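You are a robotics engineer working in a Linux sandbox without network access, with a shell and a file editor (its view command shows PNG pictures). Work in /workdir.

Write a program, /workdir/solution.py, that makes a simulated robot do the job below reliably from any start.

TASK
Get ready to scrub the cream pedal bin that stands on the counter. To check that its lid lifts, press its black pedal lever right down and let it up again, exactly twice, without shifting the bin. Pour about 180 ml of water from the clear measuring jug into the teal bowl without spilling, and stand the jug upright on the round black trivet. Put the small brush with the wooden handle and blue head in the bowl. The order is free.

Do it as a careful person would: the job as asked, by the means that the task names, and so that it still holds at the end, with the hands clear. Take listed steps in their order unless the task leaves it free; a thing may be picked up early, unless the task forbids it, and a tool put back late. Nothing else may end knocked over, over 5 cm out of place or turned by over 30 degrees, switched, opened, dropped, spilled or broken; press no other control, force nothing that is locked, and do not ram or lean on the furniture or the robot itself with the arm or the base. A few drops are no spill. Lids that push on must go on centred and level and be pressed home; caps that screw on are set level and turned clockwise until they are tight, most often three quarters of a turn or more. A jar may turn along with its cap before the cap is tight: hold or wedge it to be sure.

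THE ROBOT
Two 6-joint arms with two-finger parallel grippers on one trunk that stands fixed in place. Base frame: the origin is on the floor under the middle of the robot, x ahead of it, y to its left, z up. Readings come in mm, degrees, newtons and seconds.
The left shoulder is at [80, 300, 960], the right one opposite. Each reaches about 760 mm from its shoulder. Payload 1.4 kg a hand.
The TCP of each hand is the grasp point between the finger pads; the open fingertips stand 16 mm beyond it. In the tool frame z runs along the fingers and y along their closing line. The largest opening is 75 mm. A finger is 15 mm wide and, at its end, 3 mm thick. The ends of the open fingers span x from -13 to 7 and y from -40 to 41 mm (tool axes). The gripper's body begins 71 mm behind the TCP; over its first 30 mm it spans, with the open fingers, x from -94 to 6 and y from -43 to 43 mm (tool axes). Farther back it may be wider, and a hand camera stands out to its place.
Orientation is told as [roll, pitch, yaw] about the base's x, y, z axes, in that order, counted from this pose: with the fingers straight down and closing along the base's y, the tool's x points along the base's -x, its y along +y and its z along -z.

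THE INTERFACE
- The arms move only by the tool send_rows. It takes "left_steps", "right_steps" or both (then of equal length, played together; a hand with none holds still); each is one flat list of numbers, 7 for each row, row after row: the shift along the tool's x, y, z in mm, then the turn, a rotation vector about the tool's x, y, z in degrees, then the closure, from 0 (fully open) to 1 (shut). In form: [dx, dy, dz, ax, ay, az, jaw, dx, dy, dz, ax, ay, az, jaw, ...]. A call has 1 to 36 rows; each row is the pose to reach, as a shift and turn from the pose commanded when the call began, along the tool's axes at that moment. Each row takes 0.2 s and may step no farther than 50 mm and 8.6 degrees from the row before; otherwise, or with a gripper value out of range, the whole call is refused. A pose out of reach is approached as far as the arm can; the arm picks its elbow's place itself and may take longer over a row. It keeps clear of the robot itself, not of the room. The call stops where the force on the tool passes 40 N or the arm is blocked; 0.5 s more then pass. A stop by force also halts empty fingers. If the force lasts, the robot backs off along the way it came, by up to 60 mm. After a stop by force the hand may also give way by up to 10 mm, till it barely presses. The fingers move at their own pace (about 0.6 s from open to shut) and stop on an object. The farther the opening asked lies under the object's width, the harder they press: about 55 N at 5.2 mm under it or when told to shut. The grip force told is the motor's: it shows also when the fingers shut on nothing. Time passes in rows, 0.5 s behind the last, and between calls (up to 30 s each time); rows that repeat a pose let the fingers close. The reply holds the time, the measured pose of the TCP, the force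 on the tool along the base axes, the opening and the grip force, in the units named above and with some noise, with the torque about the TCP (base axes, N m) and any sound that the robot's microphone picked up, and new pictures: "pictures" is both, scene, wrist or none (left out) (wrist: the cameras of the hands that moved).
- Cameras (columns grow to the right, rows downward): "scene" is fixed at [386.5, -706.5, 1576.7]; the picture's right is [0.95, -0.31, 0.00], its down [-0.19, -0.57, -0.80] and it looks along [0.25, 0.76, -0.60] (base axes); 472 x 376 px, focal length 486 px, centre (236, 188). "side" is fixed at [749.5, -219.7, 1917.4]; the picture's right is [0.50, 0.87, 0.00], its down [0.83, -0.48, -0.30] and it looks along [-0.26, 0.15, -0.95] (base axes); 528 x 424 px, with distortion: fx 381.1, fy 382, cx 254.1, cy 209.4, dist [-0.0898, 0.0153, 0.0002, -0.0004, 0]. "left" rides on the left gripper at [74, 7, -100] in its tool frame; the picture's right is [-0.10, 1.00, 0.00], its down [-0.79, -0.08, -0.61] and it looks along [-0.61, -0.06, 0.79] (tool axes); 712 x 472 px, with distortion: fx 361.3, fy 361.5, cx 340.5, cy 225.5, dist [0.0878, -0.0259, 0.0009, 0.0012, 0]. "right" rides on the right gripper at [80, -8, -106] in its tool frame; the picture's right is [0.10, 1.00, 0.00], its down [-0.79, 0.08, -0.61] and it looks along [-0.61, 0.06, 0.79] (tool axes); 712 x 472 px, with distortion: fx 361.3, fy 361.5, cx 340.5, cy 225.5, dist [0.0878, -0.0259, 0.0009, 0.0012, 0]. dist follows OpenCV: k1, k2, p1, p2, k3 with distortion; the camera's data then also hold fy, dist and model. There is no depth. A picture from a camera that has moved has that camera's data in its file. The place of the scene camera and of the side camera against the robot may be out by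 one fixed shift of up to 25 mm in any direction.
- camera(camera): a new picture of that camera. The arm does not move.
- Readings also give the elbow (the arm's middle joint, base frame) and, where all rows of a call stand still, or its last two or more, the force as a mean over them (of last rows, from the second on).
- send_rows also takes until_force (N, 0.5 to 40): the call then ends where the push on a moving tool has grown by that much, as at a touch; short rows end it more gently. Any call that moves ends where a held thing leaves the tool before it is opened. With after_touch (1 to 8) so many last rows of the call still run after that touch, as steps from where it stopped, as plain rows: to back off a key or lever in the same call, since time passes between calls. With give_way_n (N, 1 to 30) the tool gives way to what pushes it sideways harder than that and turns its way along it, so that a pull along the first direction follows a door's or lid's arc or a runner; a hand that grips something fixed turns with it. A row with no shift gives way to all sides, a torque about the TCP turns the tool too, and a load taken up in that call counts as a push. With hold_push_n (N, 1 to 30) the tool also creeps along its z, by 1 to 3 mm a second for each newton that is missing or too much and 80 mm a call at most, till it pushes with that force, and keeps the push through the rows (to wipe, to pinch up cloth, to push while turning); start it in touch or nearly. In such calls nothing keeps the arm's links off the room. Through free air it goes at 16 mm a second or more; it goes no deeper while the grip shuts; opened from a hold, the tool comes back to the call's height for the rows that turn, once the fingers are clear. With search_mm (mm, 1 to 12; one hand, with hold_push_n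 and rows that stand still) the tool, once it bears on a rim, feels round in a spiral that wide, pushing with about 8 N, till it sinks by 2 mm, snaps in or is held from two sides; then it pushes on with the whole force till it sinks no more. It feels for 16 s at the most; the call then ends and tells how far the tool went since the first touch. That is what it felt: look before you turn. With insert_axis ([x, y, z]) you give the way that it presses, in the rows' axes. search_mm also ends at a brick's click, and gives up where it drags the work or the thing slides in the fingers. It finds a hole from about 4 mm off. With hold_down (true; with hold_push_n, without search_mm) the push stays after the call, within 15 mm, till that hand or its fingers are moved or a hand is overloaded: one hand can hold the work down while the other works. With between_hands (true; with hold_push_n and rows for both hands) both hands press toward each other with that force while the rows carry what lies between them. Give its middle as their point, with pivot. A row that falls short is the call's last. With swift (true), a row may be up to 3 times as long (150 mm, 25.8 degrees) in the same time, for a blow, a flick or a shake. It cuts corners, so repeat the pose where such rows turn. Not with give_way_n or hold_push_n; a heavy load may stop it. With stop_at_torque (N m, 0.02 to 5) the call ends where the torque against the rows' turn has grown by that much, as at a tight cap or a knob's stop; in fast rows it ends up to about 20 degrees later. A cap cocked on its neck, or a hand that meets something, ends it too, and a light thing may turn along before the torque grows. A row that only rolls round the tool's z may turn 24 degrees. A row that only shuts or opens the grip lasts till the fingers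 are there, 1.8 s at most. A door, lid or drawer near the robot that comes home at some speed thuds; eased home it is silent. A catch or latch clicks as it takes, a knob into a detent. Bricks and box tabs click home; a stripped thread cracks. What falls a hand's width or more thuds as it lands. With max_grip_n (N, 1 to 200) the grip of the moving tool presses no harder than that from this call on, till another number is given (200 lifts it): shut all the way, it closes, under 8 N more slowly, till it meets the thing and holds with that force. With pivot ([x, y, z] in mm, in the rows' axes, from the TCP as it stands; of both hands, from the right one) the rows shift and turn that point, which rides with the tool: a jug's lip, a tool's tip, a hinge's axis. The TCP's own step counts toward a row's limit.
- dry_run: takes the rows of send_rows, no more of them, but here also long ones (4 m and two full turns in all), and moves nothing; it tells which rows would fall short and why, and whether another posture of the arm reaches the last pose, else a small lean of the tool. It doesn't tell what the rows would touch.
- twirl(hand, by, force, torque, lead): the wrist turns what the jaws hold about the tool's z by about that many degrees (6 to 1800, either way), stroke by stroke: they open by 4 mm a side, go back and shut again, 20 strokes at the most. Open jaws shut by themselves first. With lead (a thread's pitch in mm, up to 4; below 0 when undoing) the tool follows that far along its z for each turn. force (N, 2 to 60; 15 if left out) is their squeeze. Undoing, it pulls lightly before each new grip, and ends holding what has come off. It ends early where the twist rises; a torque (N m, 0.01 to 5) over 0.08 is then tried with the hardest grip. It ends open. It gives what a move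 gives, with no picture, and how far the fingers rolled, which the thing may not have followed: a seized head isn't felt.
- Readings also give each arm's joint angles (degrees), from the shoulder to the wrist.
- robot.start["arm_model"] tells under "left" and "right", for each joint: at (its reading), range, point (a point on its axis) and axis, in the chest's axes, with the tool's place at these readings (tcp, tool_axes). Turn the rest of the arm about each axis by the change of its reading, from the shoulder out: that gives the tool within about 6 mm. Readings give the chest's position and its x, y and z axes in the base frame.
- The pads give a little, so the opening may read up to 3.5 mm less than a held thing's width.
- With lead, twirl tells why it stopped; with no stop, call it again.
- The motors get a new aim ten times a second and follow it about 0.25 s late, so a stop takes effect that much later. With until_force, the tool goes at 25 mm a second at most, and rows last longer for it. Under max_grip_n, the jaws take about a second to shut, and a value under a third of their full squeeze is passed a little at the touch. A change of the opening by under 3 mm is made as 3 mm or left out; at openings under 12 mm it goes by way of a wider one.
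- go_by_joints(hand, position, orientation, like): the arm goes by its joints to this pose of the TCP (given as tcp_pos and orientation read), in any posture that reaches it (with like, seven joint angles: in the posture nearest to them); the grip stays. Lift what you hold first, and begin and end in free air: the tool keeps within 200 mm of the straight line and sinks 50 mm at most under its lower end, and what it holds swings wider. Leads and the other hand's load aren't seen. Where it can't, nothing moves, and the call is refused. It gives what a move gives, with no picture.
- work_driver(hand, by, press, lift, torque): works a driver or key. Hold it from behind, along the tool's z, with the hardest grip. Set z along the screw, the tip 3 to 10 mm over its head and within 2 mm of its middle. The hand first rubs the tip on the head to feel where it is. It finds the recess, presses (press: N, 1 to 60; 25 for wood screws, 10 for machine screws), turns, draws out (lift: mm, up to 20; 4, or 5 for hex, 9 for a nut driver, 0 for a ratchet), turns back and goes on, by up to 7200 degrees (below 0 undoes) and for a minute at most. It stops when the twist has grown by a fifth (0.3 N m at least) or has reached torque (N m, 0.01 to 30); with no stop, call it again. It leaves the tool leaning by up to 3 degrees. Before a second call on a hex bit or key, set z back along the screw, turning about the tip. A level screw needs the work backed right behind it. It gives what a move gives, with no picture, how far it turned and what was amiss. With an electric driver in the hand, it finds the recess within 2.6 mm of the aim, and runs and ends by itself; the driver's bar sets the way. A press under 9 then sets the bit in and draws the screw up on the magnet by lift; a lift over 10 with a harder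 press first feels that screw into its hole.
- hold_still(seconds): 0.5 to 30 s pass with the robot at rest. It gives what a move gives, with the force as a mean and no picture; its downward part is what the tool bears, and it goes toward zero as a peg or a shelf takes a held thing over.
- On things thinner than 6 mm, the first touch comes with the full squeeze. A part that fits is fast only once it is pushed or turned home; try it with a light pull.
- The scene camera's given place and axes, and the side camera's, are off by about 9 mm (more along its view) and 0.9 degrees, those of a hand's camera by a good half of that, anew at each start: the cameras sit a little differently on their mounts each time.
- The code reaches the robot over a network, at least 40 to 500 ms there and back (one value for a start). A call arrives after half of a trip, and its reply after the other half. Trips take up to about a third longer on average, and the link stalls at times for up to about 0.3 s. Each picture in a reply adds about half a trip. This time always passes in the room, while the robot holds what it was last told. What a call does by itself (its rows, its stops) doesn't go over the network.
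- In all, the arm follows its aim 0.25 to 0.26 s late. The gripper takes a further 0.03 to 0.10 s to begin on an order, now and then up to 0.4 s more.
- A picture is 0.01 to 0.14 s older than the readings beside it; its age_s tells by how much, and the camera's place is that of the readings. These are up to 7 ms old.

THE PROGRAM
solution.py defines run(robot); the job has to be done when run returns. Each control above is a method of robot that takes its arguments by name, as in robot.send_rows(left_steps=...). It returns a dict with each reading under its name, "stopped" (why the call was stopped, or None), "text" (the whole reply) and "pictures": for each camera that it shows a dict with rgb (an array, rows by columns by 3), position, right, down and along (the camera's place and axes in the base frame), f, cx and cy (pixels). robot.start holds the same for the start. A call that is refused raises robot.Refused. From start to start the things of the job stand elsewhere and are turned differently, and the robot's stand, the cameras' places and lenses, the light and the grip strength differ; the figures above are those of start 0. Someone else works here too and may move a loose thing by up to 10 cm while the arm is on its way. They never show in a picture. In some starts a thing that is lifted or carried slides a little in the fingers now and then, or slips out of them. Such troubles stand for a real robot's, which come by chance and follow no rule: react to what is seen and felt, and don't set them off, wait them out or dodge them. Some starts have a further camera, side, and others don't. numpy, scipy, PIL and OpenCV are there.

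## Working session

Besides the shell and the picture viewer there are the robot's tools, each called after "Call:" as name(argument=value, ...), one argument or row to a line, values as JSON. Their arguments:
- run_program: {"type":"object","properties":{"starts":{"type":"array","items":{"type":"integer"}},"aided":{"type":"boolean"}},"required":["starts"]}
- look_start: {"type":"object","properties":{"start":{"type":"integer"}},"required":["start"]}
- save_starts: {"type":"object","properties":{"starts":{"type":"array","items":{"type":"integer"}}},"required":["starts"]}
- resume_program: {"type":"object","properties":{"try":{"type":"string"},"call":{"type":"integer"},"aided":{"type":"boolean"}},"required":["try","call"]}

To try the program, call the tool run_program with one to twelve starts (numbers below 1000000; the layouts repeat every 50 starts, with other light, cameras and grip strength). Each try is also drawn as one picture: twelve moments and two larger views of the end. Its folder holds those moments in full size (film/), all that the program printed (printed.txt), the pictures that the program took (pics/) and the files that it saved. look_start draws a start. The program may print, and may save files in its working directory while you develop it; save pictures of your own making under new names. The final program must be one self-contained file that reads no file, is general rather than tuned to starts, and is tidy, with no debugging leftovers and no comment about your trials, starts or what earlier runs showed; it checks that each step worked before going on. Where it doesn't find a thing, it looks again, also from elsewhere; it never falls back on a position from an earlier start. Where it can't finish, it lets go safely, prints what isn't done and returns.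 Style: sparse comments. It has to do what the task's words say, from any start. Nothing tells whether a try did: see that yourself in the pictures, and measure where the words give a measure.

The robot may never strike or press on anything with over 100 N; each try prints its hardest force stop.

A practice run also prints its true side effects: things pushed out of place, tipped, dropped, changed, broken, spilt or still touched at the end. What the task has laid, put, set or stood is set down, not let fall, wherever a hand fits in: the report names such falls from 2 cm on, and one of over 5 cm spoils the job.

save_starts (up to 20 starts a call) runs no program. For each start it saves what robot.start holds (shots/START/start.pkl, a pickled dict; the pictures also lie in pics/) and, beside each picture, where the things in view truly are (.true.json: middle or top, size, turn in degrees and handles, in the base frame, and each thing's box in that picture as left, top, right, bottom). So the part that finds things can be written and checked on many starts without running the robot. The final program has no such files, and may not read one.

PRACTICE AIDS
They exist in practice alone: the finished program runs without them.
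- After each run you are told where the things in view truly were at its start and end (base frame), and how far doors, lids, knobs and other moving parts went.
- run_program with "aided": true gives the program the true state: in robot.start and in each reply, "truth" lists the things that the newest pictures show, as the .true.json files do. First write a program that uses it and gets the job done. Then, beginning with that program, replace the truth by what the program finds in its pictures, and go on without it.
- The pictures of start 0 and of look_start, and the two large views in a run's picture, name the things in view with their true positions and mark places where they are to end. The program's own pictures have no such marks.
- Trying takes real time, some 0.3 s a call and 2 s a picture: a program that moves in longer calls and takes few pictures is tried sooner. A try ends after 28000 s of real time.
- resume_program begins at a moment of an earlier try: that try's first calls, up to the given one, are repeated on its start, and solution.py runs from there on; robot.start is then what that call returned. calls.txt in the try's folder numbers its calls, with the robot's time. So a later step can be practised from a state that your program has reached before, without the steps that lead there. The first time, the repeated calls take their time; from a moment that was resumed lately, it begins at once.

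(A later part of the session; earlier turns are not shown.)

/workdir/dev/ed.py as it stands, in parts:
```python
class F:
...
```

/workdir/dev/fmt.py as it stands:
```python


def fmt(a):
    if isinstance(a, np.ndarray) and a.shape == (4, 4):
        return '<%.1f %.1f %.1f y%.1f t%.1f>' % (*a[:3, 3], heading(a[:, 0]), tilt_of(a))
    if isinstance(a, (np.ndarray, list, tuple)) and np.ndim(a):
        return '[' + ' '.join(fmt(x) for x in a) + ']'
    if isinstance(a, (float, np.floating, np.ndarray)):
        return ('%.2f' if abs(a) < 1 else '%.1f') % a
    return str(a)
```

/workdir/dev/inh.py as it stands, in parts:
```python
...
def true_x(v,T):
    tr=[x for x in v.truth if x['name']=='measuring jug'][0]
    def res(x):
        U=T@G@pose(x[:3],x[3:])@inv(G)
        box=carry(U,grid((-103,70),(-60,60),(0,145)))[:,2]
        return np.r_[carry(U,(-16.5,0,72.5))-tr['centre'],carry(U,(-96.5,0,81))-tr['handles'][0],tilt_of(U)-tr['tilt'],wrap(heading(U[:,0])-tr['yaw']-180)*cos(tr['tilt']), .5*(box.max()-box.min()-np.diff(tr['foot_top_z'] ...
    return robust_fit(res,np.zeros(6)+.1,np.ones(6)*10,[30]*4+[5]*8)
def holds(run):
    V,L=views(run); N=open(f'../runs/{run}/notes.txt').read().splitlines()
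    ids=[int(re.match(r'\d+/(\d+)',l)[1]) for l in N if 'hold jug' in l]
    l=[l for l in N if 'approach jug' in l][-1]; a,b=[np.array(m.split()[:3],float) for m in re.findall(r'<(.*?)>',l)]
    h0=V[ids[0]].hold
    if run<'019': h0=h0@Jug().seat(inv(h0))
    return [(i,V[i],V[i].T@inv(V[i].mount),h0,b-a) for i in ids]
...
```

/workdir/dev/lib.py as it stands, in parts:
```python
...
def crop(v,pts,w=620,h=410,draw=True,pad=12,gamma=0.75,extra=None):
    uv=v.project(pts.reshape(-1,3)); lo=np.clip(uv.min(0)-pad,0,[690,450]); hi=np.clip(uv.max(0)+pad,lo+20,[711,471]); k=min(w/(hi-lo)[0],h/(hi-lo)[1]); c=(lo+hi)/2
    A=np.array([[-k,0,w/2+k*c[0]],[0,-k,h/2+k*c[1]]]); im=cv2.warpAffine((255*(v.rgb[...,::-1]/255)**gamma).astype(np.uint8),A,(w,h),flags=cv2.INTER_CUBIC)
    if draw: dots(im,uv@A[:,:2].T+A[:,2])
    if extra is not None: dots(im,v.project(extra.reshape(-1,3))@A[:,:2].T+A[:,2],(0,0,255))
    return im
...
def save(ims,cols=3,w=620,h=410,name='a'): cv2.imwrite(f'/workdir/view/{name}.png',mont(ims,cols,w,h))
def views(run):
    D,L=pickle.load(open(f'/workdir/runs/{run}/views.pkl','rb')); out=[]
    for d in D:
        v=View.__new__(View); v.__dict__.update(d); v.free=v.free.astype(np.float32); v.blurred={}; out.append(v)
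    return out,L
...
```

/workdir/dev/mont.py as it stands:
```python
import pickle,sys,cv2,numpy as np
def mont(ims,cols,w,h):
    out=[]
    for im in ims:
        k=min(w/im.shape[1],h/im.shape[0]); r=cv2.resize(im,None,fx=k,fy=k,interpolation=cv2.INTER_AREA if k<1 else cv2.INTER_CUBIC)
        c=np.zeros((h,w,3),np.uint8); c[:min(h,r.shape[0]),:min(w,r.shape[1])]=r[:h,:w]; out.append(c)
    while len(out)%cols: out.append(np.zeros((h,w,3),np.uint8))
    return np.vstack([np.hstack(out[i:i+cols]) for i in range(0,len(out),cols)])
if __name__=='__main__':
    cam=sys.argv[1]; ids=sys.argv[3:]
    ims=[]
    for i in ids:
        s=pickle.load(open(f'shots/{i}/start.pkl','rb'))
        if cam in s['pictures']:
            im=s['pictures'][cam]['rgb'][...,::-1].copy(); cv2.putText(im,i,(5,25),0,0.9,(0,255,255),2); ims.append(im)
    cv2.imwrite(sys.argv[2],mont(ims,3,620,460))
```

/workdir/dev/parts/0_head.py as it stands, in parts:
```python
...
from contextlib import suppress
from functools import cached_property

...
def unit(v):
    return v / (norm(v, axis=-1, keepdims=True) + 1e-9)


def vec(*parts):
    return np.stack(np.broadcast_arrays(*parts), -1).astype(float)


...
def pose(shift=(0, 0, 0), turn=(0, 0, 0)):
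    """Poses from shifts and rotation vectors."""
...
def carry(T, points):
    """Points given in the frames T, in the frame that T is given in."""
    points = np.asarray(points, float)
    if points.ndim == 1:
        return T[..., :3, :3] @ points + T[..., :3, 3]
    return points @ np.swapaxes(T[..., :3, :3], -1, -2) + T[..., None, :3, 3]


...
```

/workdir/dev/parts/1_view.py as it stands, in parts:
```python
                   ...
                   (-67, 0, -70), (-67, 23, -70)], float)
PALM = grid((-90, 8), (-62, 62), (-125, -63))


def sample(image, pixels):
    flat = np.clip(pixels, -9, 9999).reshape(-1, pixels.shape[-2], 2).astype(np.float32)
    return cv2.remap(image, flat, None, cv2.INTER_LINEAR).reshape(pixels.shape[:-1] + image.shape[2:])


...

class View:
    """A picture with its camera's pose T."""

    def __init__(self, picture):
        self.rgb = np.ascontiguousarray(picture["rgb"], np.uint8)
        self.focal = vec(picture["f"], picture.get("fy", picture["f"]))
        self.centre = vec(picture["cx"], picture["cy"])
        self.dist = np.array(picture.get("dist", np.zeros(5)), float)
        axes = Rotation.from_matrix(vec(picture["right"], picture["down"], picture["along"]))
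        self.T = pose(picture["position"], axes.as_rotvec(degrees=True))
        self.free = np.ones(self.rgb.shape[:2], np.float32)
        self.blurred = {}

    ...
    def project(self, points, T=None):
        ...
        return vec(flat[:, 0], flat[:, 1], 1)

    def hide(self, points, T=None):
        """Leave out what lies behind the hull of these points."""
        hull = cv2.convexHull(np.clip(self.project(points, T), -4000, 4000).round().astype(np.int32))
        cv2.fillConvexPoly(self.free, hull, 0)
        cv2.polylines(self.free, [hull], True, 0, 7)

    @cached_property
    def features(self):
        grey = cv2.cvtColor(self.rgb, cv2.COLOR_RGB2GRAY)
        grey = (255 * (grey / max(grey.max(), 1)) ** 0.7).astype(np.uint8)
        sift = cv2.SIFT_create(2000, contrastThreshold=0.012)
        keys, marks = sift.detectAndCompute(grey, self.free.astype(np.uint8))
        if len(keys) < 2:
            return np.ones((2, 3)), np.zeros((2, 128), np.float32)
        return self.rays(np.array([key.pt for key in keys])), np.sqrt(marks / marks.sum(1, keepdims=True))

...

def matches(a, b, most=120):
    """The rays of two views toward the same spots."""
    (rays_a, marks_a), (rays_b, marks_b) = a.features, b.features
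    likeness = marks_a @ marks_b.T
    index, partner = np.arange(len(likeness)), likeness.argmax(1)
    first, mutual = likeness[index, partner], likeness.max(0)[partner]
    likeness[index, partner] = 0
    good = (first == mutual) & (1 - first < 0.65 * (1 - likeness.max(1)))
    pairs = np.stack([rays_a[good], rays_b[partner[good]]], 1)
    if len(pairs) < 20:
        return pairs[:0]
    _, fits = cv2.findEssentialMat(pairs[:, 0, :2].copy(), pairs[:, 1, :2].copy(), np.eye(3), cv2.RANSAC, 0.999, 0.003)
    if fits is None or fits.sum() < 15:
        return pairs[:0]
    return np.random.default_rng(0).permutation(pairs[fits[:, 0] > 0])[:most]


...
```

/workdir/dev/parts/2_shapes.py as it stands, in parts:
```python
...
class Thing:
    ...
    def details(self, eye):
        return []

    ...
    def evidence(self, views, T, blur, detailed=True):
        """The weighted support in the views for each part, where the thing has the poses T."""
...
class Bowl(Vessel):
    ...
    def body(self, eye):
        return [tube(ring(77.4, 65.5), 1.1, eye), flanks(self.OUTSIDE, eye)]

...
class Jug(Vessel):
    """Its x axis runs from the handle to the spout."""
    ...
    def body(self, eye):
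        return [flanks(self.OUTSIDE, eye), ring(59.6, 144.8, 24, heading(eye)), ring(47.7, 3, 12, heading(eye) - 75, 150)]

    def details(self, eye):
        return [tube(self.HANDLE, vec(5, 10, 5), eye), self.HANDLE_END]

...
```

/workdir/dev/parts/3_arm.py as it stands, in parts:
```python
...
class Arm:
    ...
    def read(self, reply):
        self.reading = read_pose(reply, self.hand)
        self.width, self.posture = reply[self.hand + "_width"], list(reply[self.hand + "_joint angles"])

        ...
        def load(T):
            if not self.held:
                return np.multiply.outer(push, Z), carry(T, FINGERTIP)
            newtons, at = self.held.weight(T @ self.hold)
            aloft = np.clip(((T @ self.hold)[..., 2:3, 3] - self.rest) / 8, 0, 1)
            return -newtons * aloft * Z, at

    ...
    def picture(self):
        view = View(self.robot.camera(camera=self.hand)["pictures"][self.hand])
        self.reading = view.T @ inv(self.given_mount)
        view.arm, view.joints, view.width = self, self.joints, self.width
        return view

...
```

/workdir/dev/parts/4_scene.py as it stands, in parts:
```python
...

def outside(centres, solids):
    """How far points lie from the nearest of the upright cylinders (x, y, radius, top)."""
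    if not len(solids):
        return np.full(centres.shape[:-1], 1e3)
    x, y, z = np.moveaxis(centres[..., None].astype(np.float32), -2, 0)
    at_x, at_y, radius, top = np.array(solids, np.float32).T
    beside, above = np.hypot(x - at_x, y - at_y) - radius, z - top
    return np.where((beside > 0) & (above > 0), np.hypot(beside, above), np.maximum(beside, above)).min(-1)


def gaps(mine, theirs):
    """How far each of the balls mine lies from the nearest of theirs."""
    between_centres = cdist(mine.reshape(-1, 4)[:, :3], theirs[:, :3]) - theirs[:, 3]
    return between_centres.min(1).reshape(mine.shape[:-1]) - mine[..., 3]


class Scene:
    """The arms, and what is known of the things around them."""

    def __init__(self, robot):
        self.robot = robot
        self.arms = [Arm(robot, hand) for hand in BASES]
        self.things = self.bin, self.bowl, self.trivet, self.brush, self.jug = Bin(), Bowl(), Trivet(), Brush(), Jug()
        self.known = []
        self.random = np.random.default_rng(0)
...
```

```bash
cd /workdir; cp -r dev/parts dev/parts_028; cat dev/lib.py | head -70; cat dev/inh.py; grep hold runs/028_start17/notes.txt | cut -c1-170
```

```text
import glob,pickle,sys,time
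for _f in sorted(glob.glob('/workdir/dev/parts/*.py')): exec(compile(open(_f).read(),_f,'exec'))
from mont import mont
exec(open('/workdir/dev/fmt.py').read())
QUIET=[False]
def note(*a):
    if not QUIET[0]: print(*map(fmt,a))
np.set_printoptions(precision=1,suppress=True,linewidth=200)
def load(run,tags=None):
    out=[]
    for tag,r,c in pickle.load(open(f'/workdir/runs/{run}/log.pkl','rb')):
        if 'left_tcp_pos' in r: last=r
        for n,p in r['pictures'].items():
            if n in('left','right') and (tags is None or tag in tags) and tag!='start':
                v=View(p); v.hand=n; v.tag=tag; v.truth={x['name']:x for x in r.get('truth',[]) if 'centre' in x}; out.append(v)
                v.joints=inverse(BASES[n],read_pose(last,n)); v.mount=inv(read_pose(last,n))@v.T; v.width=last[n+'_width']
    return out
def hide_hand(v):
    for s in(1,-1): v.hide((FINGER+v.width/2*Y)*vec(1,s,1),v.mount)
    v.hide(PALM,v.mount)
def cal(n):
    V=load(f'004_start{n}',['move']); C=pickle.load(open(f'/workdir/dev/cal_004_start{n}.pkl','rb'))[1]; M=pickle.load(open('/workdir/dev/ties.pkl','rb'))[n][3]
    for v,c,m in zip(V,C,M): v.T=c; v.mount=m; hide_hand(v)
    return V
def start_truth(n):
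    import json
    t={}
    for c in('scene','side'):
        for x in json.load(open(f'/workdir/shots/{n%50}/pics/000_{c}.true.json'))['things']:
            t[x['name']]=dict(x,centre=x.get('centre',x.get('top')))
    j=t['measuring jug']; az=wrap(j['yaw']+180)
    return dict(jug=np.r_[np.array(j['centre'][:2])+16.5*vec(cos(az),sin(az)),az],bowl=np.array(t['teal bowl']['centre'][:2]),trivet=np.r_[t['trivet']['centre'][:2],t['trivet']['yaw']],brush=np.r_[t['pastry brush']['centre'][:2],t['pastry brush']['yaw']],bin=np.array(t['pedal']['centre'][:2])+[150,0])
def rect(v,P):
    uv=np.clip(v.project(P),-9,9999).astype(np.float32); return cv2.remap(v.rgb[...,::-1].copy(),uv[...,0],uv[...,1],cv2.INTER_CUBIC)
def dots(im,uv,col=(0,255,255),k=1):
    for u in np.clip(((uv.reshape(-1,2)+.5)*k-.5),-5000,5000): cv2.circle(im,(int(u[0]*16),int(u[1]*16)),12,col,-1,cv2.LINE_AA,4)
def crop(v,pts,w=620,h=410,draw=True,pad=12,gamma=0.75,extra=None):
    uv=v.project(pts.reshape(-1,3)); lo=np.clip(uv.min(0)-pad,0,[690,450]); hi=np.clip(uv.max(0)+pad,lo+20,[711,471]); k=min(w/(hi-lo)[0],h/(hi-lo)[1]); c=(lo+hi)/2
    A=np.array([[-k,0,w/2+k*c[0]],[0,-k,h/2+k*c[1]]]); im=cv2.warpAffine((255*(v.rgb[...,::-1]/255)**gamma).astype(np.uint8),A,(w,h),flags=cv2.INTER_CUBIC)
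    if draw: dots(im,uv@A[:,:2].T+A[:,2])
    if extra is not None: dots(im,v.project(extra.reshape(-1,3))@A[:,:2].T+A[:,2],(0,0,255))
    return im
def plane(v,o,a,b,ra,rb,k=4,tick=10,gamma=.75):
    A,B=np.meshgrid(np.arange(*ra,1/k),np.arange(rb[1],rb[0],-1/k)); im=rect(v,o+A[...,None]*a+B[...,None]*b); im=(255*(im/255)**gamma).astype(np.uint8)
    for x in range(ra[0],ra[1],tick):
        for y in range(rb[0],rb[1],tick): cv2.circle(im,(int((x-ra[0])*k),int((rb[1]-y)*k)),2 if x%50==0 and y%50==0 else 1,(0,0,255) if x==0 or y==0 else (0,255,255),-1)
    return im
def save(ims,cols=3,w=620,h=410,name='a'): cv2.imwrite(f'/workdir/view/{name}.png',mont(ims,cols,w,h))
def views(run):
    D,L=pickle.load(open(f'/workdir/runs/{run}/views.pkl','rb')); out=[]
    for d in D:
        v=View.__new__(View); v.__dict__.update(d); v.free=v.free.astype(np.float32); v.blurred={}; out.append(v)
    return out,L
View.shows=lambda s,p:sample(s.free,s.project(p))
from lib import *
import re
G=pose((-96,0,81))
def true_x(v,T):
    tr=[x for x in v.truth if x['name']=='measuring jug'][0]
    def res(x):
        U=T@G@pose(x[:3],x[3:])@inv(G)
        box=carry(U,grid((-103,70),(-60,60),(0,145)))[:,2]
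        return np.r_[carry(U,(-16.5,0,72.5))-tr['centre'],carry(U,(-96.5,0,81))-tr['handles'][0],tilt_of(U)-tr['tilt'],wrap(heading(U[:,0])-tr['yaw']-180)*cos(tr['tilt']), .5*(box.max()-box.min()-np.diff(tr['foot_top_z']))]
    return robust_fit(res,np.zeros(6)+.1,np.ones(6)*10,[30]*4+[5]*8)
def holds(run):
    V,L=views(run); N=open(f'../runs/{run}/notes.txt').read().splitlines()
    ids=[int(re.match(r'\d+/(\d+)',l)[1]) for l in N if 'hold jug' in l]
    l=[l for l in N if 'approach jug' in l][-1]; a,b=[np.array(m.split()[:3],float) for m in re.findall(r'<(.*?)>',l)]
    h0=V[ids[0]].hold
    if run<'019': h0=h0@Jug().seat(inv(h0))
    return [(i,V[i],V[i].T@inv(V[i].mount),h0,b-a) for i in ids]
RUNS=('010_start2','014_start0','014_start8','019_start5','019_start17','019_start24','019_start26')
if __name__=='__main__':
  for run in RUNS:
    print(run,*[f'{i}:'+str(true_x(v,pose(g)@A@h0).round().astype(int)).replace('  ',' ') for i,v,A,h0,g in holds(run)])
83/20 hold jug <714.6 -197.1 945.6 y86.6 t7.0> 0.23 0.17 [0.22 -1.5 0.90] [-7.6 0.74 0.60] TRUE<713 -196 942 y85 t2>
95/22 hold jug <686.0 -128.5 944.2 y108.8 t4.2> 0.22 0.19 [0.37 1.0 -10.2] [-4.2 1.1 -0.94] TRUE<689 -134 954 y108 t1>
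116/24 hold jug <702.6 -143.1 987.5 y109.3 t52.9> 0.23 0.15 [0.02 -2.7 -17.5] [-9.0 -0.23 -0.86] TRUE<676 -98 1051 y-72 t53>
146/28 hold jug <529.4 -178.7 969.0 y80.0 t2.3> 0.23 0.22 [0.06 2.5 -0.83] [2.2 -0.38 -0.40] TRUE<542 -185 966 y79 t0>
152/31 hold jug <529.7 -180.3 968.1 y79.7 t2.3> 0.21 0.21 [0.04 1.9 -0.77] [2.2 -0.32 -0.09] TRUE<542 -186 965 y79 t0>
186/43 hold brush <623.5 -87.3 982.7 y-14.3 t1.7> 0.29 0.28 [3.8 -1.1 0.88] [-0.59 0.22 -0.26] TRUE<618 -84 985 y-14 t1>
190/44 hold brush <642.8 16.8 1004.8 y-29.8 t1.4> 0.27 0.27 [3.7 -1.0 0.86] [-0.55 0.37 -0.20] TRUE<640 26 1008 y-29 t1>
```

```bash
cd /workdir/dev; cat > t50.py <<'E'
from inh import *
H=holds('028_start17'); J=Jug(); ims=[]
for i,v,A,h0,g in H[:3]:
    T=A@h0; x=true_x(v,pose(g)@T); print(i,x, J.evidence([v],T,0.7).round(2).tolist())
    eye=carry(inv(T),v.eye); P=np.vstack([carry(T,o[0]) for o in J.body(eye)+J.details(eye)])
    ims+= [crop(v,P,draw=False), crop(v,P,extra=carry(T,J.prints[0]))]
save(ims[::2]+ims[1::2])
E
python t50.py
```

```text
20 [-0.8 -1.6 -4.2  0.7 -0.3 -1.1] [0.1, -0.07, 0.0, 0.41, 0.09, 0.0, 0.18]
22 [-5.3  0.5 -2.8  1.  -0.  -1.7] [0.24, 0.02, 0.0, 0.23, 0.08, 0.0, -0.04]
24 [-0.3  0.1 -6.2  2.2 -0.2 -1.7] [0.26, -0.02, 0.0, 0.33, 0.05, 0.0, 0.03]
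```

View /workdir/view/a.png

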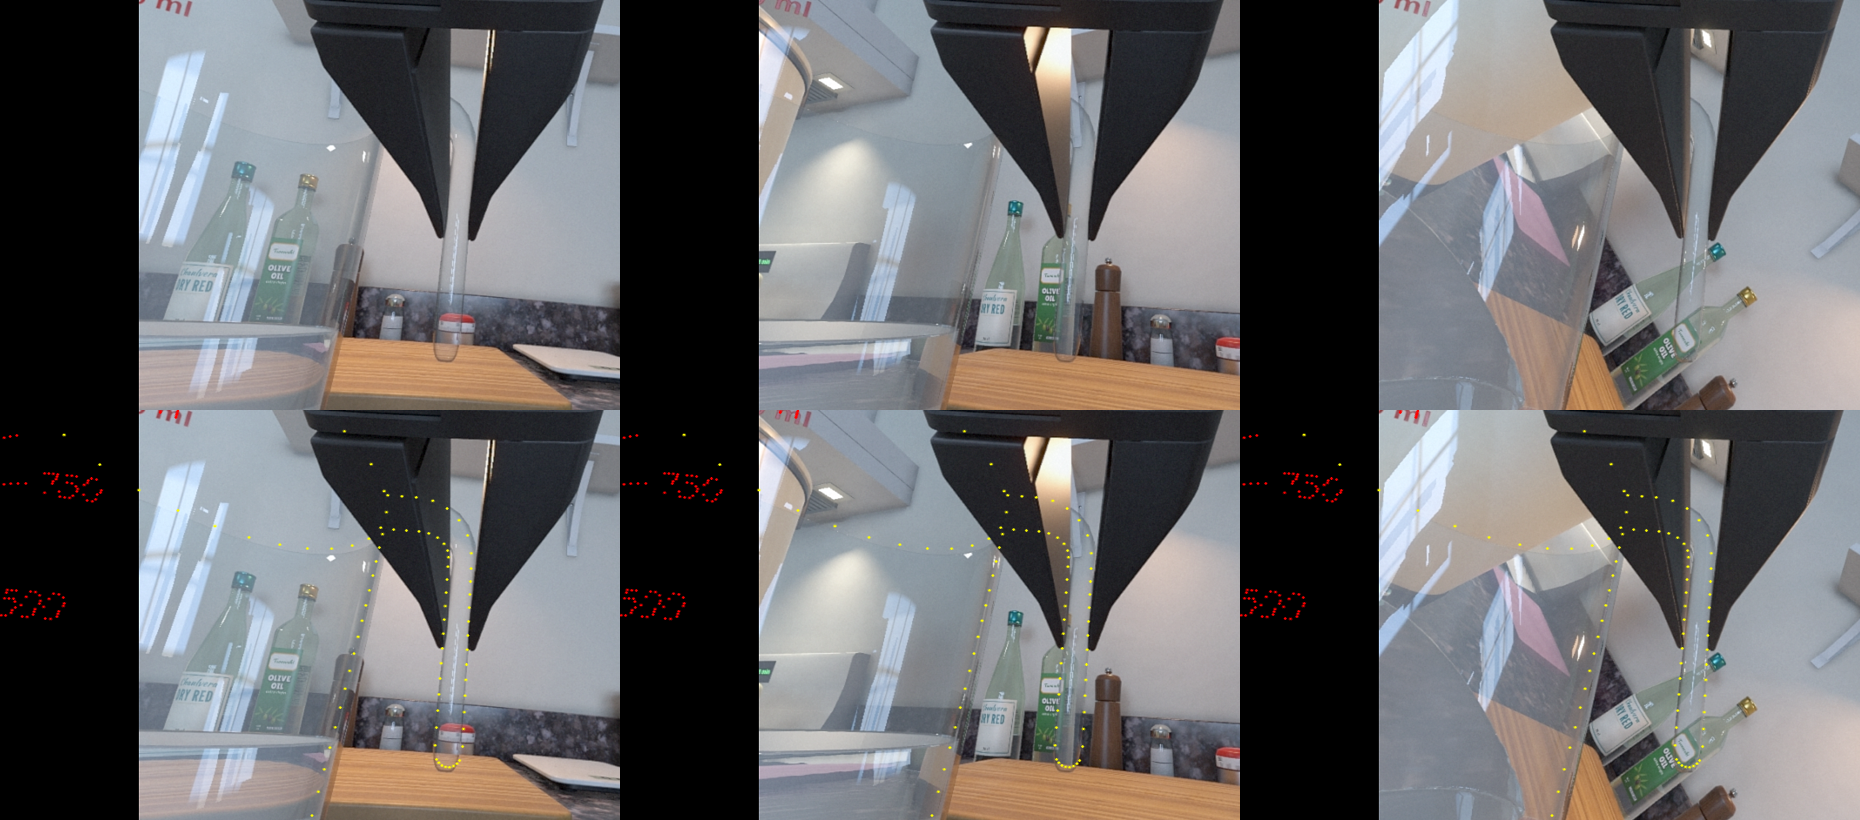

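Call:
run_program(
  starts=[50,51,53,54,56,57,59,60],
  aided=true,
)

```text
start 50: the simulator could not run this start; take another

start 51: the simulator could not run this start; take another

start 53: the simulator could not run this start; take another

start 54: the program ran to its end; ended at 494 s after 187 calls; force stops 0; side effects: none; picture: runs/029_start54/film.png
truly, at the start (base frame, mm): pedal middle [520.0, 200.0, 954.0], turned to -0.0 degrees (shut 0.0, open 6.0); measuring jug middle [695.0, -240.0, 987.0], turned -89.0 degrees; teal bowl middle [580.0, -20.0, 949.0], turned -90.0 degrees; trivet top [486.0, -247.0, 933.0], turned -172.0 degrees; pastry brush middle [500.0, -98.0, 921.0], turned 0.0 degrees; trivet middle [486.0, -247.0, 924.0], turned -172.0 degrees; front right burner knob middle [524.0, 570.0, 848.0], turned to 0.0 degrees (shut 0.0, open 190.0); mushroom gills middle [521.0, -574.0, 940.0], turned -90.0 degrees; mushroom gills middle [513.0, -584.0, 940.0], turned -90.0 degrees; mushroom gills middle [540.0, -571.0, 940.0], turned -90.0 degrees; mushroom gills middle [512.0, -606.0, 940.0], turned -90.0 degrees; mushroom gills middle [559.0, -574.0, 940.0], turned -90.0 degrees; portobello mushroom middle [540.0, -600.0, 933.0], turned -90.0 degrees; mushroom stem middle [540.0, -600.0, 951.0], turned -90.0 degrees; mushroom gills middle [516.0, -622.0, 940.0], turned -90.0 degrees; pedal bin middle [670.0, 200.0, 1087.0], turned -90.0 degrees
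truly, at the end (base frame, mm): pedal middle [520.0, 200.0, 954.0], turned to -0.0 degrees (shut 0.0, open 6.0); measuring jug middle [496.0, -259.0, 1005.0], turned -51.0 degrees; teal bowl middle [580.0, -20.0, 949.0], turned -90.0 degrees; trivet top [486.0, -247.0, 933.0], turned -172.0 degrees; pastry brush middle [542.0, -43.0, 977.0], turned 31.0 degrees; mushroom gills middle [513.0, -584.0, 940.0], turned -90.0 degrees; mushroom gills middle [521.0, -574.0, 940.0], turned -90.0 degrees; mushroom gills middle [512.0, -606.0, 940.0], turned -90.0 degrees; trivet middle [486.0, -247.0, 924.0], turned -172.0 degrees; mushroom gills middle [540.0, -571.0, 940.0], turned -90.0 degrees; mushroom gills middle [516.0, -622.0, 940.0], turned -90.0 degrees; mushroom stem middle [540.0, -600.0, 951.0], turned -90.0 degrees; mushroom gills middle [559.0, -574.0, 940.0], turned -90.0 degrees; portobello mushroom middle [540.0, -600.0, 933.0], turned -90.0 degrees; mushroom gills middle [528.0, -628.0, 940.0], turned -90.0 degrees; mushroom gills middle [567.0, -584.0, 940.0], turned -90.0 degrees
truly, parts that move: pedal turns from 0 (shut) to 6 (open) degrees: -0 at the start, -0 to 6.5 on the way, -0 at the end; front right burner knob turns from 0 (shut) to 190 (open) degrees: 0 at the start, 0 to 0 on the way, 0 at the end; left pot cupboard door turns from 0 (shut) to 108 (open) degrees: 0 at the start, 0 to 0 on the way, 0 at the end; pedal bin lid turns from 0 (shut) to 94 (open) degrees: -0 at the start, -0 to -0 on the way, -0 at the end; top kitchen unit drawer slides from 0 (shut) to 635 (open) mm: 0 at the start, 0 to 0 on the way, 0 at the end; second kitchen unit drawer slides from 0 (shut) to 635 (open) mm: 0 at the start, 0 to 0 on the way, 0 at the end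; back right burner knob turns from 0 (shut) to 190 (open) degrees: 0 at the start, 0 to 0 on the way, 0 at the end

start 56: the program did not end by itself; ended at 141 s after 57 calls; force stops 0; side effects: none; picture: runs/029_start56/film.png
truly, at the start (base frame, mm): pedal middle [570.0, 250.0, 954.0], turned to -0.0 degrees (shut 0.0, open 6.0); measuring jug middle [730.0, -165.0, 987.0], turned -90.0 degrees; teal bowl middle [630.0, 30.0, 949.0], turned -90.0 degrees; trivet top [547.0, -199.0, 933.0], turned -169.0 degrees; pastry brush middle [550.0, -48.0, 921.0], turned 0.0 degrees; trivet middle [547.0, -199.0, 924.0], turned -169.0 degrees; pedal bin middle [720.0, 250.0, 1087.0], turned -90.0 degrees; mushroom gills middle [571.0, -524.0, 940.0], turned -90.0 degrees; mushroom gills middle [563.0, -534.0, 940.0], turned -90.0 degrees; mushroom gills middle [590.0, -521.0, 940.0], turned -90.0 degrees; mushroom gills middle [562.0, -556.0, 940.0], turned -90.0 degrees; front right burner knob middle [574.0, 620.0, 848.0], turned to 0.0 degrees (shut 0.0, open 190.0); mushroom gills middle [609.0, -524.0, 940.0], turned -90.0 degrees; mushroom gills middle [566.0, -572.0, 940.0], turned -90.0 degrees; portobello mushroom middle [590.0, -550.0, 933.0], turned -90.0 degrees; mushroom stem middle [590.0, -550.0, 951.0], turned -90.0 degrees
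truly, at the end (base frame, mm): pedal middle [570.0, 250.0, 954.0], turned to -0.0 degrees (shut 0.0, open 6.0); measuring jug middle [730.0, -165.0, 987.0], turned -90.0 degrees; teal bowl middle [554.0, 73.0, 949.0], turned -86.0 degrees; trivet top [547.0, -199.0, 933.0], turned -169.0 degrees; pastry brush middle [550.0, -48.0, 921.0], turned 0.0 degrees; trivet middle [547.0, -199.0, 924.0], turned -169.0 degrees; pedal bin middle [720.0, 250.0, 1087.0], turned -90.0 degrees; pedal bin lid middle [719.0, 250.0, 1278.0], turned to -0.0 degrees (shut 0.0, open 94.0); mushroom gills middle [590.0, -521.0, 940.0], turned -90.0 degrees; mushroom gills middle [571.0, -524.0, 940.0], turned -90.0 degrees; mushroom gills middle [609.0, -524.0, 940.0], turned -90.0 degrees; mushroom gills middle [563.0, -534.0, 940.0], turned -90.0 degrees; portobello mushroom middle [590.0, -550.0, 933.0], turned -90.0 degrees; mushroom gills middle [562.0, -556.0, 940.0], turned -90.0 degrees; bamboo cutting board middle [975.0, -170.0, 924.0], turned -90.0 degrees
truly, parts that move: pedal turns from 0 (shut) to 6 (open) degrees: -0 at the start, -0 to 6.5 on the way, -0 at the end; front right burner knob turns from 0 (shut) to 190 (open) degrees: 0 at the start, 0 to 0 on the way, 0 at the end; pedal bin lid turns from 0 (shut) to 94 (open) degrees: -0 at the start, -0 to -0 on the way, -0 at the end; top kitchen unit drawer slides from 0 (shut) to 635 (open) mm: 0 at the start, 0 to 0 on the way, 0 at the end; second kitchen unit drawer slides from 0 (shut) to 635 (open) mm: 0 at the start, 0 to 0 on the way, 0 at the end

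start 57: the simulator could not run this start; take another

start 59: the program ran to its end; ended at 421 s after 143 calls; force stops 0; side effects: none; picture: runs/029_start59/film.png
truly, at the start (base frame, mm): pedal middle [470.0, 250.0, 954.0], turned to -0.0 degrees (shut 0.0, open 6.0); measuring jug middle [630.0, -165.0, 987.0], turned -90.0 degrees; teal bowl middle [530.0, 30.0, 949.0], turned -90.0 degrees; trivet top [448.0, -199.0, 933.0], turned -100.0 degrees; pastry brush middle [450.0, -48.0, 921.0], turned 0.0 degrees; mushroom gills middle [463.0, -534.0, 940.0], turned -90.0 degrees; mushroom gills middle [471.0, -524.0, 940.0], turned -90.0 degrees; trivet middle [448.0, -199.0, 924.0], turned -100.0 degrees; mushroom gills middle [462.0, -556.0, 940.0], turned -90.0 degrees; mushroom gills middle [490.0, -521.0, 940.0], turned -90.0 degrees; mushroom gills middle [466.0, -572.0, 940.0], turned -90.0 degrees; mushroom gills middle [509.0, -524.0, 940.0], turned -90.0 degrees; portobello mushroom middle [490.0, -550.0, 933.0], turned -90.0 degrees; mushroom stem middle [490.0, -550.0, 951.0], turned -90.0 degrees; mushroom gills middle [478.0, -578.0, 940.0], turned -90.0 degrees; mushroom gills middle [517.0, -534.0, 940.0], turned -90.0 degrees
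truly, at the end (base frame, mm): pedal middle [470.0, 250.0, 954.0], turned to -0.0 degrees (shut 0.0, open 6.0); measuring jug middle [457.0, -213.0, 1005.0], turned -62.0 degrees; teal bowl middle [530.0, 30.0, 949.0], turned -90.0 degrees; trivet top [448.0, -199.0, 933.0], turned -100.0 degrees; pastry brush middle [492.0, 52.0, 977.0], turned -30.0 degrees; mushroom gills middle [463.0, -534.0, 940.0], turned -90.0 degrees; mushroom gills middle [462.0, -556.0, 940.0], turned -90.0 degrees; mushroom gills middle [471.0, -524.0, 940.0], turned -90.0 degrees; mushroom gills middle [466.0, -572.0, 940.0], turned -90.0 degrees; mushroom gills middle [490.0, -521.0, 940.0], turned -90.0 degrees; mushroom stem middle [490.0, -550.0, 951.0], turned -90.0 degrees; portobello mushroom middle [490.0, -550.0, 933.0], turned -90.0 degrees; mushroom gills middle [478.0, -578.0, 940.0], turned -90.0 degrees; mushroom gills middle [509.0, -524.0, 940.0], turned -90.0 degrees; mushroom gills middle [502.0, -578.0, 940.0], turned -90.0 degrees; mushroom gills middle [517.0, -534.0, 940.0], turned -90.0 degrees
truly, parts that move: pedal turns from 0 (shut) to 6 (open) degrees: -0 at the start, -0 to 6.5 on the way, -0 at the end; pedal bin lid turns from 0 (shut) to 94 (open) degrees: -0 at the start, -0 to -0 on the way, -0 at the end; top kitchen unit drawer slides from 0 (shut) to 635 (open) mm: 0 at the start, 0 to 0 on the way, 0 at the end; second kitchen unit drawer slides from 0 (shut) to 635 (open) mm: 0 at the start, 0 to 0 on the way, 0 at the end

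start 60: the simulator could not run this start; take another
```

```bash
cd /workdir; free -m; cat /sys/fs/cgroup/memory.max /sys/fs/cgroup/memory.peak /sys/fs/cgroup/memory.events 2>/dev/null; df -h /workdir /tmp | cat; du -sh runs; for d in runs/029*; do echo $d $(ls $d) ; tail -1 $d/calls.txt; tail -2 $d/notes.txt | cut -c1-120; cat $d/printed.txt; ls -l --time-style=full-iso $d/notes.txt | cut -c30-70; done 2>&1; ps aux | head -20 | cut -c1-150; dmesg 2>/dev/null | tail -5
```

```text
               total        used        free      shared  buff/cache   available
Mem:            3984         346        3556          13         302        3638
Swap:              0           0           0
Filesystem      Size  Used Avail Use% Mounted on
/dev/vda        252G  4.2G   78G   6% /
/dev/vda        252G  4.2G   78G   6% /
2.5G	runs
runs/029_start50 notes.txt pics printed.txt solution.py
tail: cannot open 'runs/029_start50/calls.txt' for reading: No such file or directory
146/30 relocate left [-0.12 -0.01 0.05 0.08 0.02 0.04] 222 70 0.19 [-1.0 0.03 -0.15] 
146/30 find trivet <555.3 -239.0 914.9 y94.0 t0.0> 0.42 [1.1 -0.25 0.61 0.83 -0.20] TRUE<560 -240 924 y-90 t0>
 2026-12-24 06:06:14.003784499 +0000 runs
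runs/029_start51 notes.txt pics printed.txt solution.py
tail: cannot open 'runs/029_start51/calls.txt' for reading: No such file or directory
56/18 confirm jug <736.0 -147.7 914.9 y89.5 t0.0> 0.35 6.2 [0.35 0.18 0.00 0.35 0.02 1.4 0.11] TRUE<730 -148 915 y90 t0>
56/18 approach jug <735.8 -147.7 914.9 y89.6 t0.0> TRUE<730 -148 915 y90 t0>
 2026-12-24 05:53:23.207819114 +0000 runs
runs/029_start53 notes.txt pics printed.txt solution.py
tail: cannot open 'runs/029_start53/calls.txt' for reading: No such file or directory
145/30 relocate left [-0.10 0.03 0.09 -0.00 -0.05 -0.06] 390 131 0.28 [-0.79 -0.18 -0.60] 
145/30 find trivet <541.7 -275.0 914.1 y82.7 t0.0> 0.37 [0.87 -0.16 0.58 0.68 -0.10] TRUE<547 -275 924 y76 t0>
 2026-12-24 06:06:11.443784614 +0000 runs
runs/029_start54 calls.txt film film.png notes.txt pics printed.txt solution.py views.pkl
187 493.8 s send_rows
186/48 route right 1 [62.0 138.3] 3 
187/48 cpu 177 time 493.8 
 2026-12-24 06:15:22.459759868 +0000 runs
runs/029_start56 calls.txt film film.png notes.txt pics printed.txt solution.py
57 140.6 s camera
55/19 look_at jug right 1.0 -10.0 21.0 1.1 17.0 
55/19 route right 0 [43.2 87.2] 2 
 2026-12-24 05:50:57.943825638 +0000 runs
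runs/029_start57 notes.txt pics printed.txt solution.py
tail: cannot open 'runs/029_start57/calls.txt' for reading: No such file or directory
139/30 relocate left [-0.01 0.05 -0.04 -0.12 0.03 0.23] 72 21 0.33 [0.91 -0.26 -0.07] 
139/30 find trivet <453.1 -218.7 916.1 y-4.7 t0.0> 0.42 [0.90 -0.09 0.60 0.68 -0.00] TRUE<452 -214 924 y-179 t0>
 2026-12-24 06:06:12.503784566 +0000 runs
runs/029_start59 calls.txt film film.png notes.txt pics printed.txt solution.py views.pkl
143 420.8 s send_rows
142/48 route right 0 [138.0 138.0] 2 
143/48 cpu 170 time 420.8 
 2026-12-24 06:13:51.431763956 +0000 runs
runs/029_start60 notes.txt pics printed.txt solution.py
tail: cannot open 'runs/029_start60/calls.txt' for reading: No such file or directory
64/19 gripped jug 9.9 <-95.2 7.2 84.3 y87.8 t111.3> TRUE<630 -148 916 y90 t1>
76/20 hold jug <606.1 -152.5 946.9 y91.6 t2.2> 0.32 0.32 [0.17 -1.1 0.15] [0.53 0.15 -0.97] TRUE<614 -153 945 y91 t2>
 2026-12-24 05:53:29.999818809 +0000 runs
USER       PID %CPU %MEM    VSZ   RSS TTY      STAT START   TIME COMMAND
root         1  0.4  0.3  67404 14528 ?        S<Ll 01:12   1:16 /process_api --firecracker-init --addr 0.0.0.0:2024 --max-ws-buffer-size 32768 --bloc
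root         2  0.0  0.0      0     0 ?        S    01:12   0:00 [kthreadd]
root         3  0.0  0.0      0     0 ?        S    01:12   0:00 [pool_workqueue_release]
root         4  0.0  0.0      0     0 ?        I<   01:12   0:00 [kworker/R-rcu_gp]
root         5  0.0  0.0      0     0 ?        I<   01:12   0:00 [kworker/R-sync_wq]
root         6  0.0  0.0      0     0 ?        I<   01:12   0:00 [kworker/R-kvfree_rcu_reclaim]
root         7  0.0  0.0      0     0 ?        I<   01:12   0:00 [kworker/R-slub_flushwq]
root         8  0.0  0.0      0     0 ?        I<   01:12   0:00 [kworker/R-netns]
root        10  0.0  0.0      0     0 ?        I<   01:12   0:00 [kworker/0:0H-kblockd]
root        13  0.0  0.0      0     0 ?        I<   01:12   0:00 [kworker/R-mm_percpu_wq]
root        14  0.0  0.0      0     0 ?        S    01:12   0:00 [ksoftirqd/0]
root        15  0.0  0.0      0     0 ?        I    01:12   0:01 [rcu_preempt]
root        16  0.0  0.0      0     0 ?        S    01:12   0:00 [rcu_exp_par_gp_kthread_worker/0]
root        17  0.0  0.0      0     0 ?        S    01:12   0:00 [rcu_exp_gp_kthread_worker]
root        18  0.0  0.0      0     0 ?        S    01:12   0:00 [migration/0]
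root        19  0.0  0.0      0     0 ?        I<   01:12   0:00 [kworker/R-vmap_drain]
root        20  0.0  0.0      0     0 ?        I<   01:12   0:00 [kworker/R-vmap_drain_helpers]
root        21  0.0  0.0      0     0 ?        S    01:12   0:00 [cpuhp/0]
root        22  0.0  0.0      0     0 ?        S    01:12   0:00 [cpuhp/1]
```

```bash
cd /workdir; ls runs/028_start17/pics | head -8; cat runs/028_start17/pics/$(ls runs/028_start17/pics | grep json | sed -n 6p) | head -c 600; cat > dev/replay.py <<'E'
import sys, pickle, glob, json, resource, time, re, os
import numpy as np, cv2
sys.dont_write_bytecode=True
run=sys.argv[1]; n=int(run.split('start')[1])
lp=f'/tmp/{run}.log.pkl'
if not os.path.exists(lp):
    pickle.dump(pickle.load(open(f'/workdir/runs/{run}/views.pkl','rb'))[1],open(lp,'wb')); os.execv(sys.executable,[sys.executable]+sys.argv)
L=pickle.load(open(lp,'rb'))
P=[p for p in sorted(glob.glob(f'/workdir/runs/{run}/pics/*.png')) if '/000_' not in p]
G={}
exec(open('/workdir/dev/fmt.py').read(),G)
last=[0]
def note(*a):
    m=resource.getrusage(0).ru_maxrss//1024
    if m>last[0]+10: print(a[:2] if isinstance(a[1],str) else a[0], m,'MB'); last[0]=m
    if a[0] in('TROUBLE','SLID'): print(a)
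G['note']=lambda *a: note(*a,''); G['pedal']=lambda a:0
for f in sorted(glob.glob(sys.argv[2] if len(sys.argv)>2 else '/workdir/dev/parts/*.py')): exec(compile(open(f).read(),f,'exec'),G)
class R:
    class Refused(Exception): pass
    start=pickle.load(open(f'/workdir/shots/{n}/start.pkl','rb')); i=0
    def __getattr__(s,name):
        def f(**kw):
            c,k,r=L[s.i]; s.i+=1; assert c==name,(s.i,c,name)
            if name=='camera':
                p=P.pop(0); d=json.load(open(p[:-3]+'json')); d['rgb']=cv2.imread(p)[...,::-1]; r=dict(r,pictures={kw['camera']:d})
            return r
        return f
note('start','')
r=R()
try: G['run'](r)
finally: print('calls',r.i,'of',len(L),'cpu',round(time.process_time()),'peak',resource.getrusage(0).ru_maxrss//1024)
E
python dev/replay.py 028_start17 2>&1 | tail -22
```

```text
000_left.json
000_left.png
000_right.json
000_right.png
000_scene.json
000_scene.png
000_side.json
000_side.png
{"position": [173.4, 397.7, 1091.3], "right": [0.5863, 0.7818, 0.212], "down": [0.1262, -0.3467, 0.9295], "along": [0.8002, -0.5182, -0.302], "f": 361.3, "cx": 340.5, "cy": 225.5, "fy": 361.5, "dist": [0.0878, -0.0259, 0.0009, 0.0012, 0], "model": "radial", "age_s": 0.019}('survey', 'bin') 317 MB
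('survey', 'jug') 366 MB
('look_at', 'bin') 381 MB
('relocate', 'left') 430 MB
('relocate', 'left') 470 MB
('relocate', 'left') 483 MB
('relocate', 'right') 520 MB
('water', 'jug') 564 MB
('relocate', 'right') 593 MB
('relocate', 'right') 610 MB
('look_at', 'bowl') 672 MB
('look_at', 'bowl') 687 MB
('relocate', 'right') 704 MB
('water', 'jug') 715 MB
('relocate', 'left') 745 MB
('relocate', 'left') 785 MB
('relocate', 'right') 827 MB
('relocate', 'left') 862 MB
('relocate', 'left') 879 MB
('relocate', 'left') 894 MB
('relocate', 'left') 908 MB
calls 206 of 206 cpu 81 peak 910
```

```bash
cd /workdir; python - <<'E'
import sys; sys.path.insert(0,'/workdir/dev')
from ed import F
F(0).r("from functools import cached_property","from functools import cached_property, lru_cache")
s=open('dev/parts/1_view.py').read()
a=s.index('    @cached_property\n    def edges'); b=s.index('def matches(')
s=s[:a]+'''    @layer(10)
    def edges(self):
        """Edge directions as doubled angles, so that speckle cancels; faint edges count like strong ones."""
        image = cv2.GaussianBlur(np.sqrt(self.rgb + np.float32(10)), (0, 0), 0.7)
        across, down = cv2.Scharr(image, -1, 1, 0), cv2.Scharr(image, -1, 0, 1)
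        power = (across ** 2 + down ** 2).sum(2)
        scale = power + cv2.GaussianBlur(power, (0, 0), 3) + 3 * np.percentile(power, 20) + 0.1
        return np.dstack([(down ** 2 - across ** 2).sum(2) / scale, -2 * (across * down).sum(2) / scale])

    @layer(10)
    def redness(self):
        """How far each pixel stands out in red from those around it."""
        light = np.log(cv2.GaussianBlur(self.rgb + np.float32(10), (0, 0), 0.5))
        red = light[..., 0] - light[..., 1]
        red -= cv2.GaussianBlur(red, (0, 0), 5)
        return red / np.sqrt(red ** 2 + cv2.GaussianBlur(red ** 2, (0, 0), 4) + 0.02 ** 2)

    @layer(10)
    def tints(self):
        light = np.log(cv2.GaussianBlur(self.rgb, (0, 0), 1.2) + np.float32(6))
        tints = light[..., ::2] - light[..., 1:2]
        return np.dstack([tints - np.median(tints, (0, 1)), light[..., 1] - np.percentile(light[..., 1], 90)])

    @layer(24)
    def softened(self, source, blur):
        return cv2.GaussianBlur(np.float32(source(self).T * self.free.T).T, (0, 0), blur) / ONE

    # Each test tells for each point how well it fits, up to 1, and whether it is in the picture.

    def resembles(self, points, tint):
        """A tint is the logarithm of red over green, blue over green and brightness."""
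        pixels = self.project(points)
        off, shown = (sample(self.tints(), pixels) / ONE - tint) / vec(0.22, 0.2, 0.8), sample(self.free, pixels)
        return np.exp(-0.5 * (off ** 2).sum(-1)) * shown, shown

    def printed(self, points, blur):
        pixels = self.project(points)
        return sample(self.softened(View.redness, blur), pixels) / ONE, sample(self.free, pixels)

    def follows(self, outline, blur):
        pixels, ahead = self.project(outline)
        (x, y), edge = np.moveaxis(unit(ahead - pixels), -1, 0), sample(self.softened(View.edges, blur), pixels) / ONE
        return edge[..., 0] * (x * x - y * y) + edge[..., 1] * 2 * x * y, sample(self.free, pixels)


'''+s[b:]
s=s.replace('''np.float32)
        self.blurred = {}
''','''np.uint8)
''')
s=s.replace('''class View:''','''def layer(count):
    """Keep only the latest few images that a method makes, and as short integers, to save memory."""
    return lambda make: lru_cache(count)(lambda *key: np.round(ONE * make(*key)).astype(np.int16))


class View:''')
s=s.replace('''(-125, -63))
''','''(-125, -63))
ONE = 4096  # stands for 1.0 in a layer
''')
s=s.replace("self.free.astype(np.uint8)","self.free")
s=s.replace("np.sqrt(marks / marks.sum(1, keepdims=True))","np.float16(np.sqrt(marks / marks.sum(1, keepdims=True)))").replace("np.zeros((2, 128), np.float32)","np.zeros((2, 128))")
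s=s.replace("likeness = marks_a @ marks_b.T","likeness = np.float32(marks_a) @ np.float32(marks_b).T")
open('dev/parts/1_view.py','w').write(s)
s=open('dev/parts/4_scene.py').read()
a=s.index('def outside('); b=s.index('class Scene')
s=s[:a]+'''def outside(centres, solids):
    """How far points lie from the nearest of the upright cylinders (x, y, radius, top)."""
    (x, y, z), least = np.moveaxis(centres, -1, 0), np.full(centres.shape[:-1], 1e3)
    for at_x, at_y, radius, top in solids:
        beside, above = np.sqrt((x - at_x) ** 2 + (y - at_y) ** 2) - radius, z - top
        least = np.minimum(least, np.where((beside > 0) & (above > 0), np.sqrt(beside ** 2 + above ** 2), np.maximum(beside, above)))
    return least


def gaps(mine, theirs):
    """How far each of the balls mine lies from the nearest of theirs."""
    parts = np.array_split(mine.reshape(-1, 4), mine.size // 4000 + 1)
    nearest = [(cdist(part[:, :3], theirs[:, :3]) - theirs[:, 3]).min(1) - part[:, 3] for part in parts]
    return np.concatenate(nearest).reshape(mine.shape[:-1])


'''+s[b:]
open('dev/parts/4_scene.py','w').write(s)
E
sed -i 's/v.free=v.free.astype(np.float32); v.blurred={}/v.free=v.free.astype(np.uint8)/' dev/lib.py
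python dev/replay.py 028_start17 2>&1 | tail -22
```

```text
    try: G['run'](r)
         ~~~~~~~~^^^
  File "/workdir/dev/parts/5_job.py", line 358, in run
    job.attempt(job.try_pedal, "pressing the pedal twice")
    ~~~~~~~~~~~^^^^^^^^^^^^^^^^^^^^^^^^^^^^^^^^^^^^^^^^^^^
  File "/workdir/dev/parts/5_job.py", line 345, in attempt
    step()
    ~~~~^^
  File "/workdir/dev/parts/5_job.py", line 87, in try_pedal
    self.approach(arm, self.bin, stations)
    ~~~~~~~~~~~~~^^^^^^^^^^^^^^^^^^^^^^^^^
  File "/workdir/dev/parts/5_job.py", line 29, in approach
    view = self.look(arm)
  File "/workdir/dev/parts/4_scene.py", line 122, in look
    view = arm.picture()
  File "/workdir/dev/parts/3_arm.py", line 170, in picture
    view = View(self.robot.camera(camera=self.hand)["pictures"][self.hand])
                ~~~~~~~~~~~~~~~~~^^^^^^^^^^^^^^^^^^
  File "/workdir/dev/replay.py", line 24, in f
    c,k,r=L[s.i]; s.i+=1; assert c==name,(s.i,c,name)
                                 ^^^^^^^
AssertionError: (36, 'send_rows', 'camera')
```

```bash
cd /workdir; python - <<'E'
s=open('dev/replay.py').read()
s=s.replace("            c,k,r=L[s.i]; s.i+=1; assert c==name,(s.i,c,name)\n","""            if name=='camera':
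                while L[s.i][0]!='camera': s.i+=1
            elif s.i>=len(L) or L[s.i][0]=='camera': return next(l[2] for l in L[s.i-1::-1] if l[0]!='camera')
            c,k,r=L[s.i]; s.i+=1
""")
open('dev/replay.py','w').write(s)
E
python dev/replay.py 028_start17 2>&1 | tail -22
```

```text
('start', '') 88 MB
calibrate 191 MB
('survey', 'bin') 212 MB
('relocate', 'left') 262 MB
('relocate', 'right') 273 MB
('relocate', 'left') 284 MB
('relocate', 'right') 299 MB
('relocate', 'right') 312 MB
('relocate', 'left') 325 MB
calls 206 of 206 cpu 82 peak 330
```

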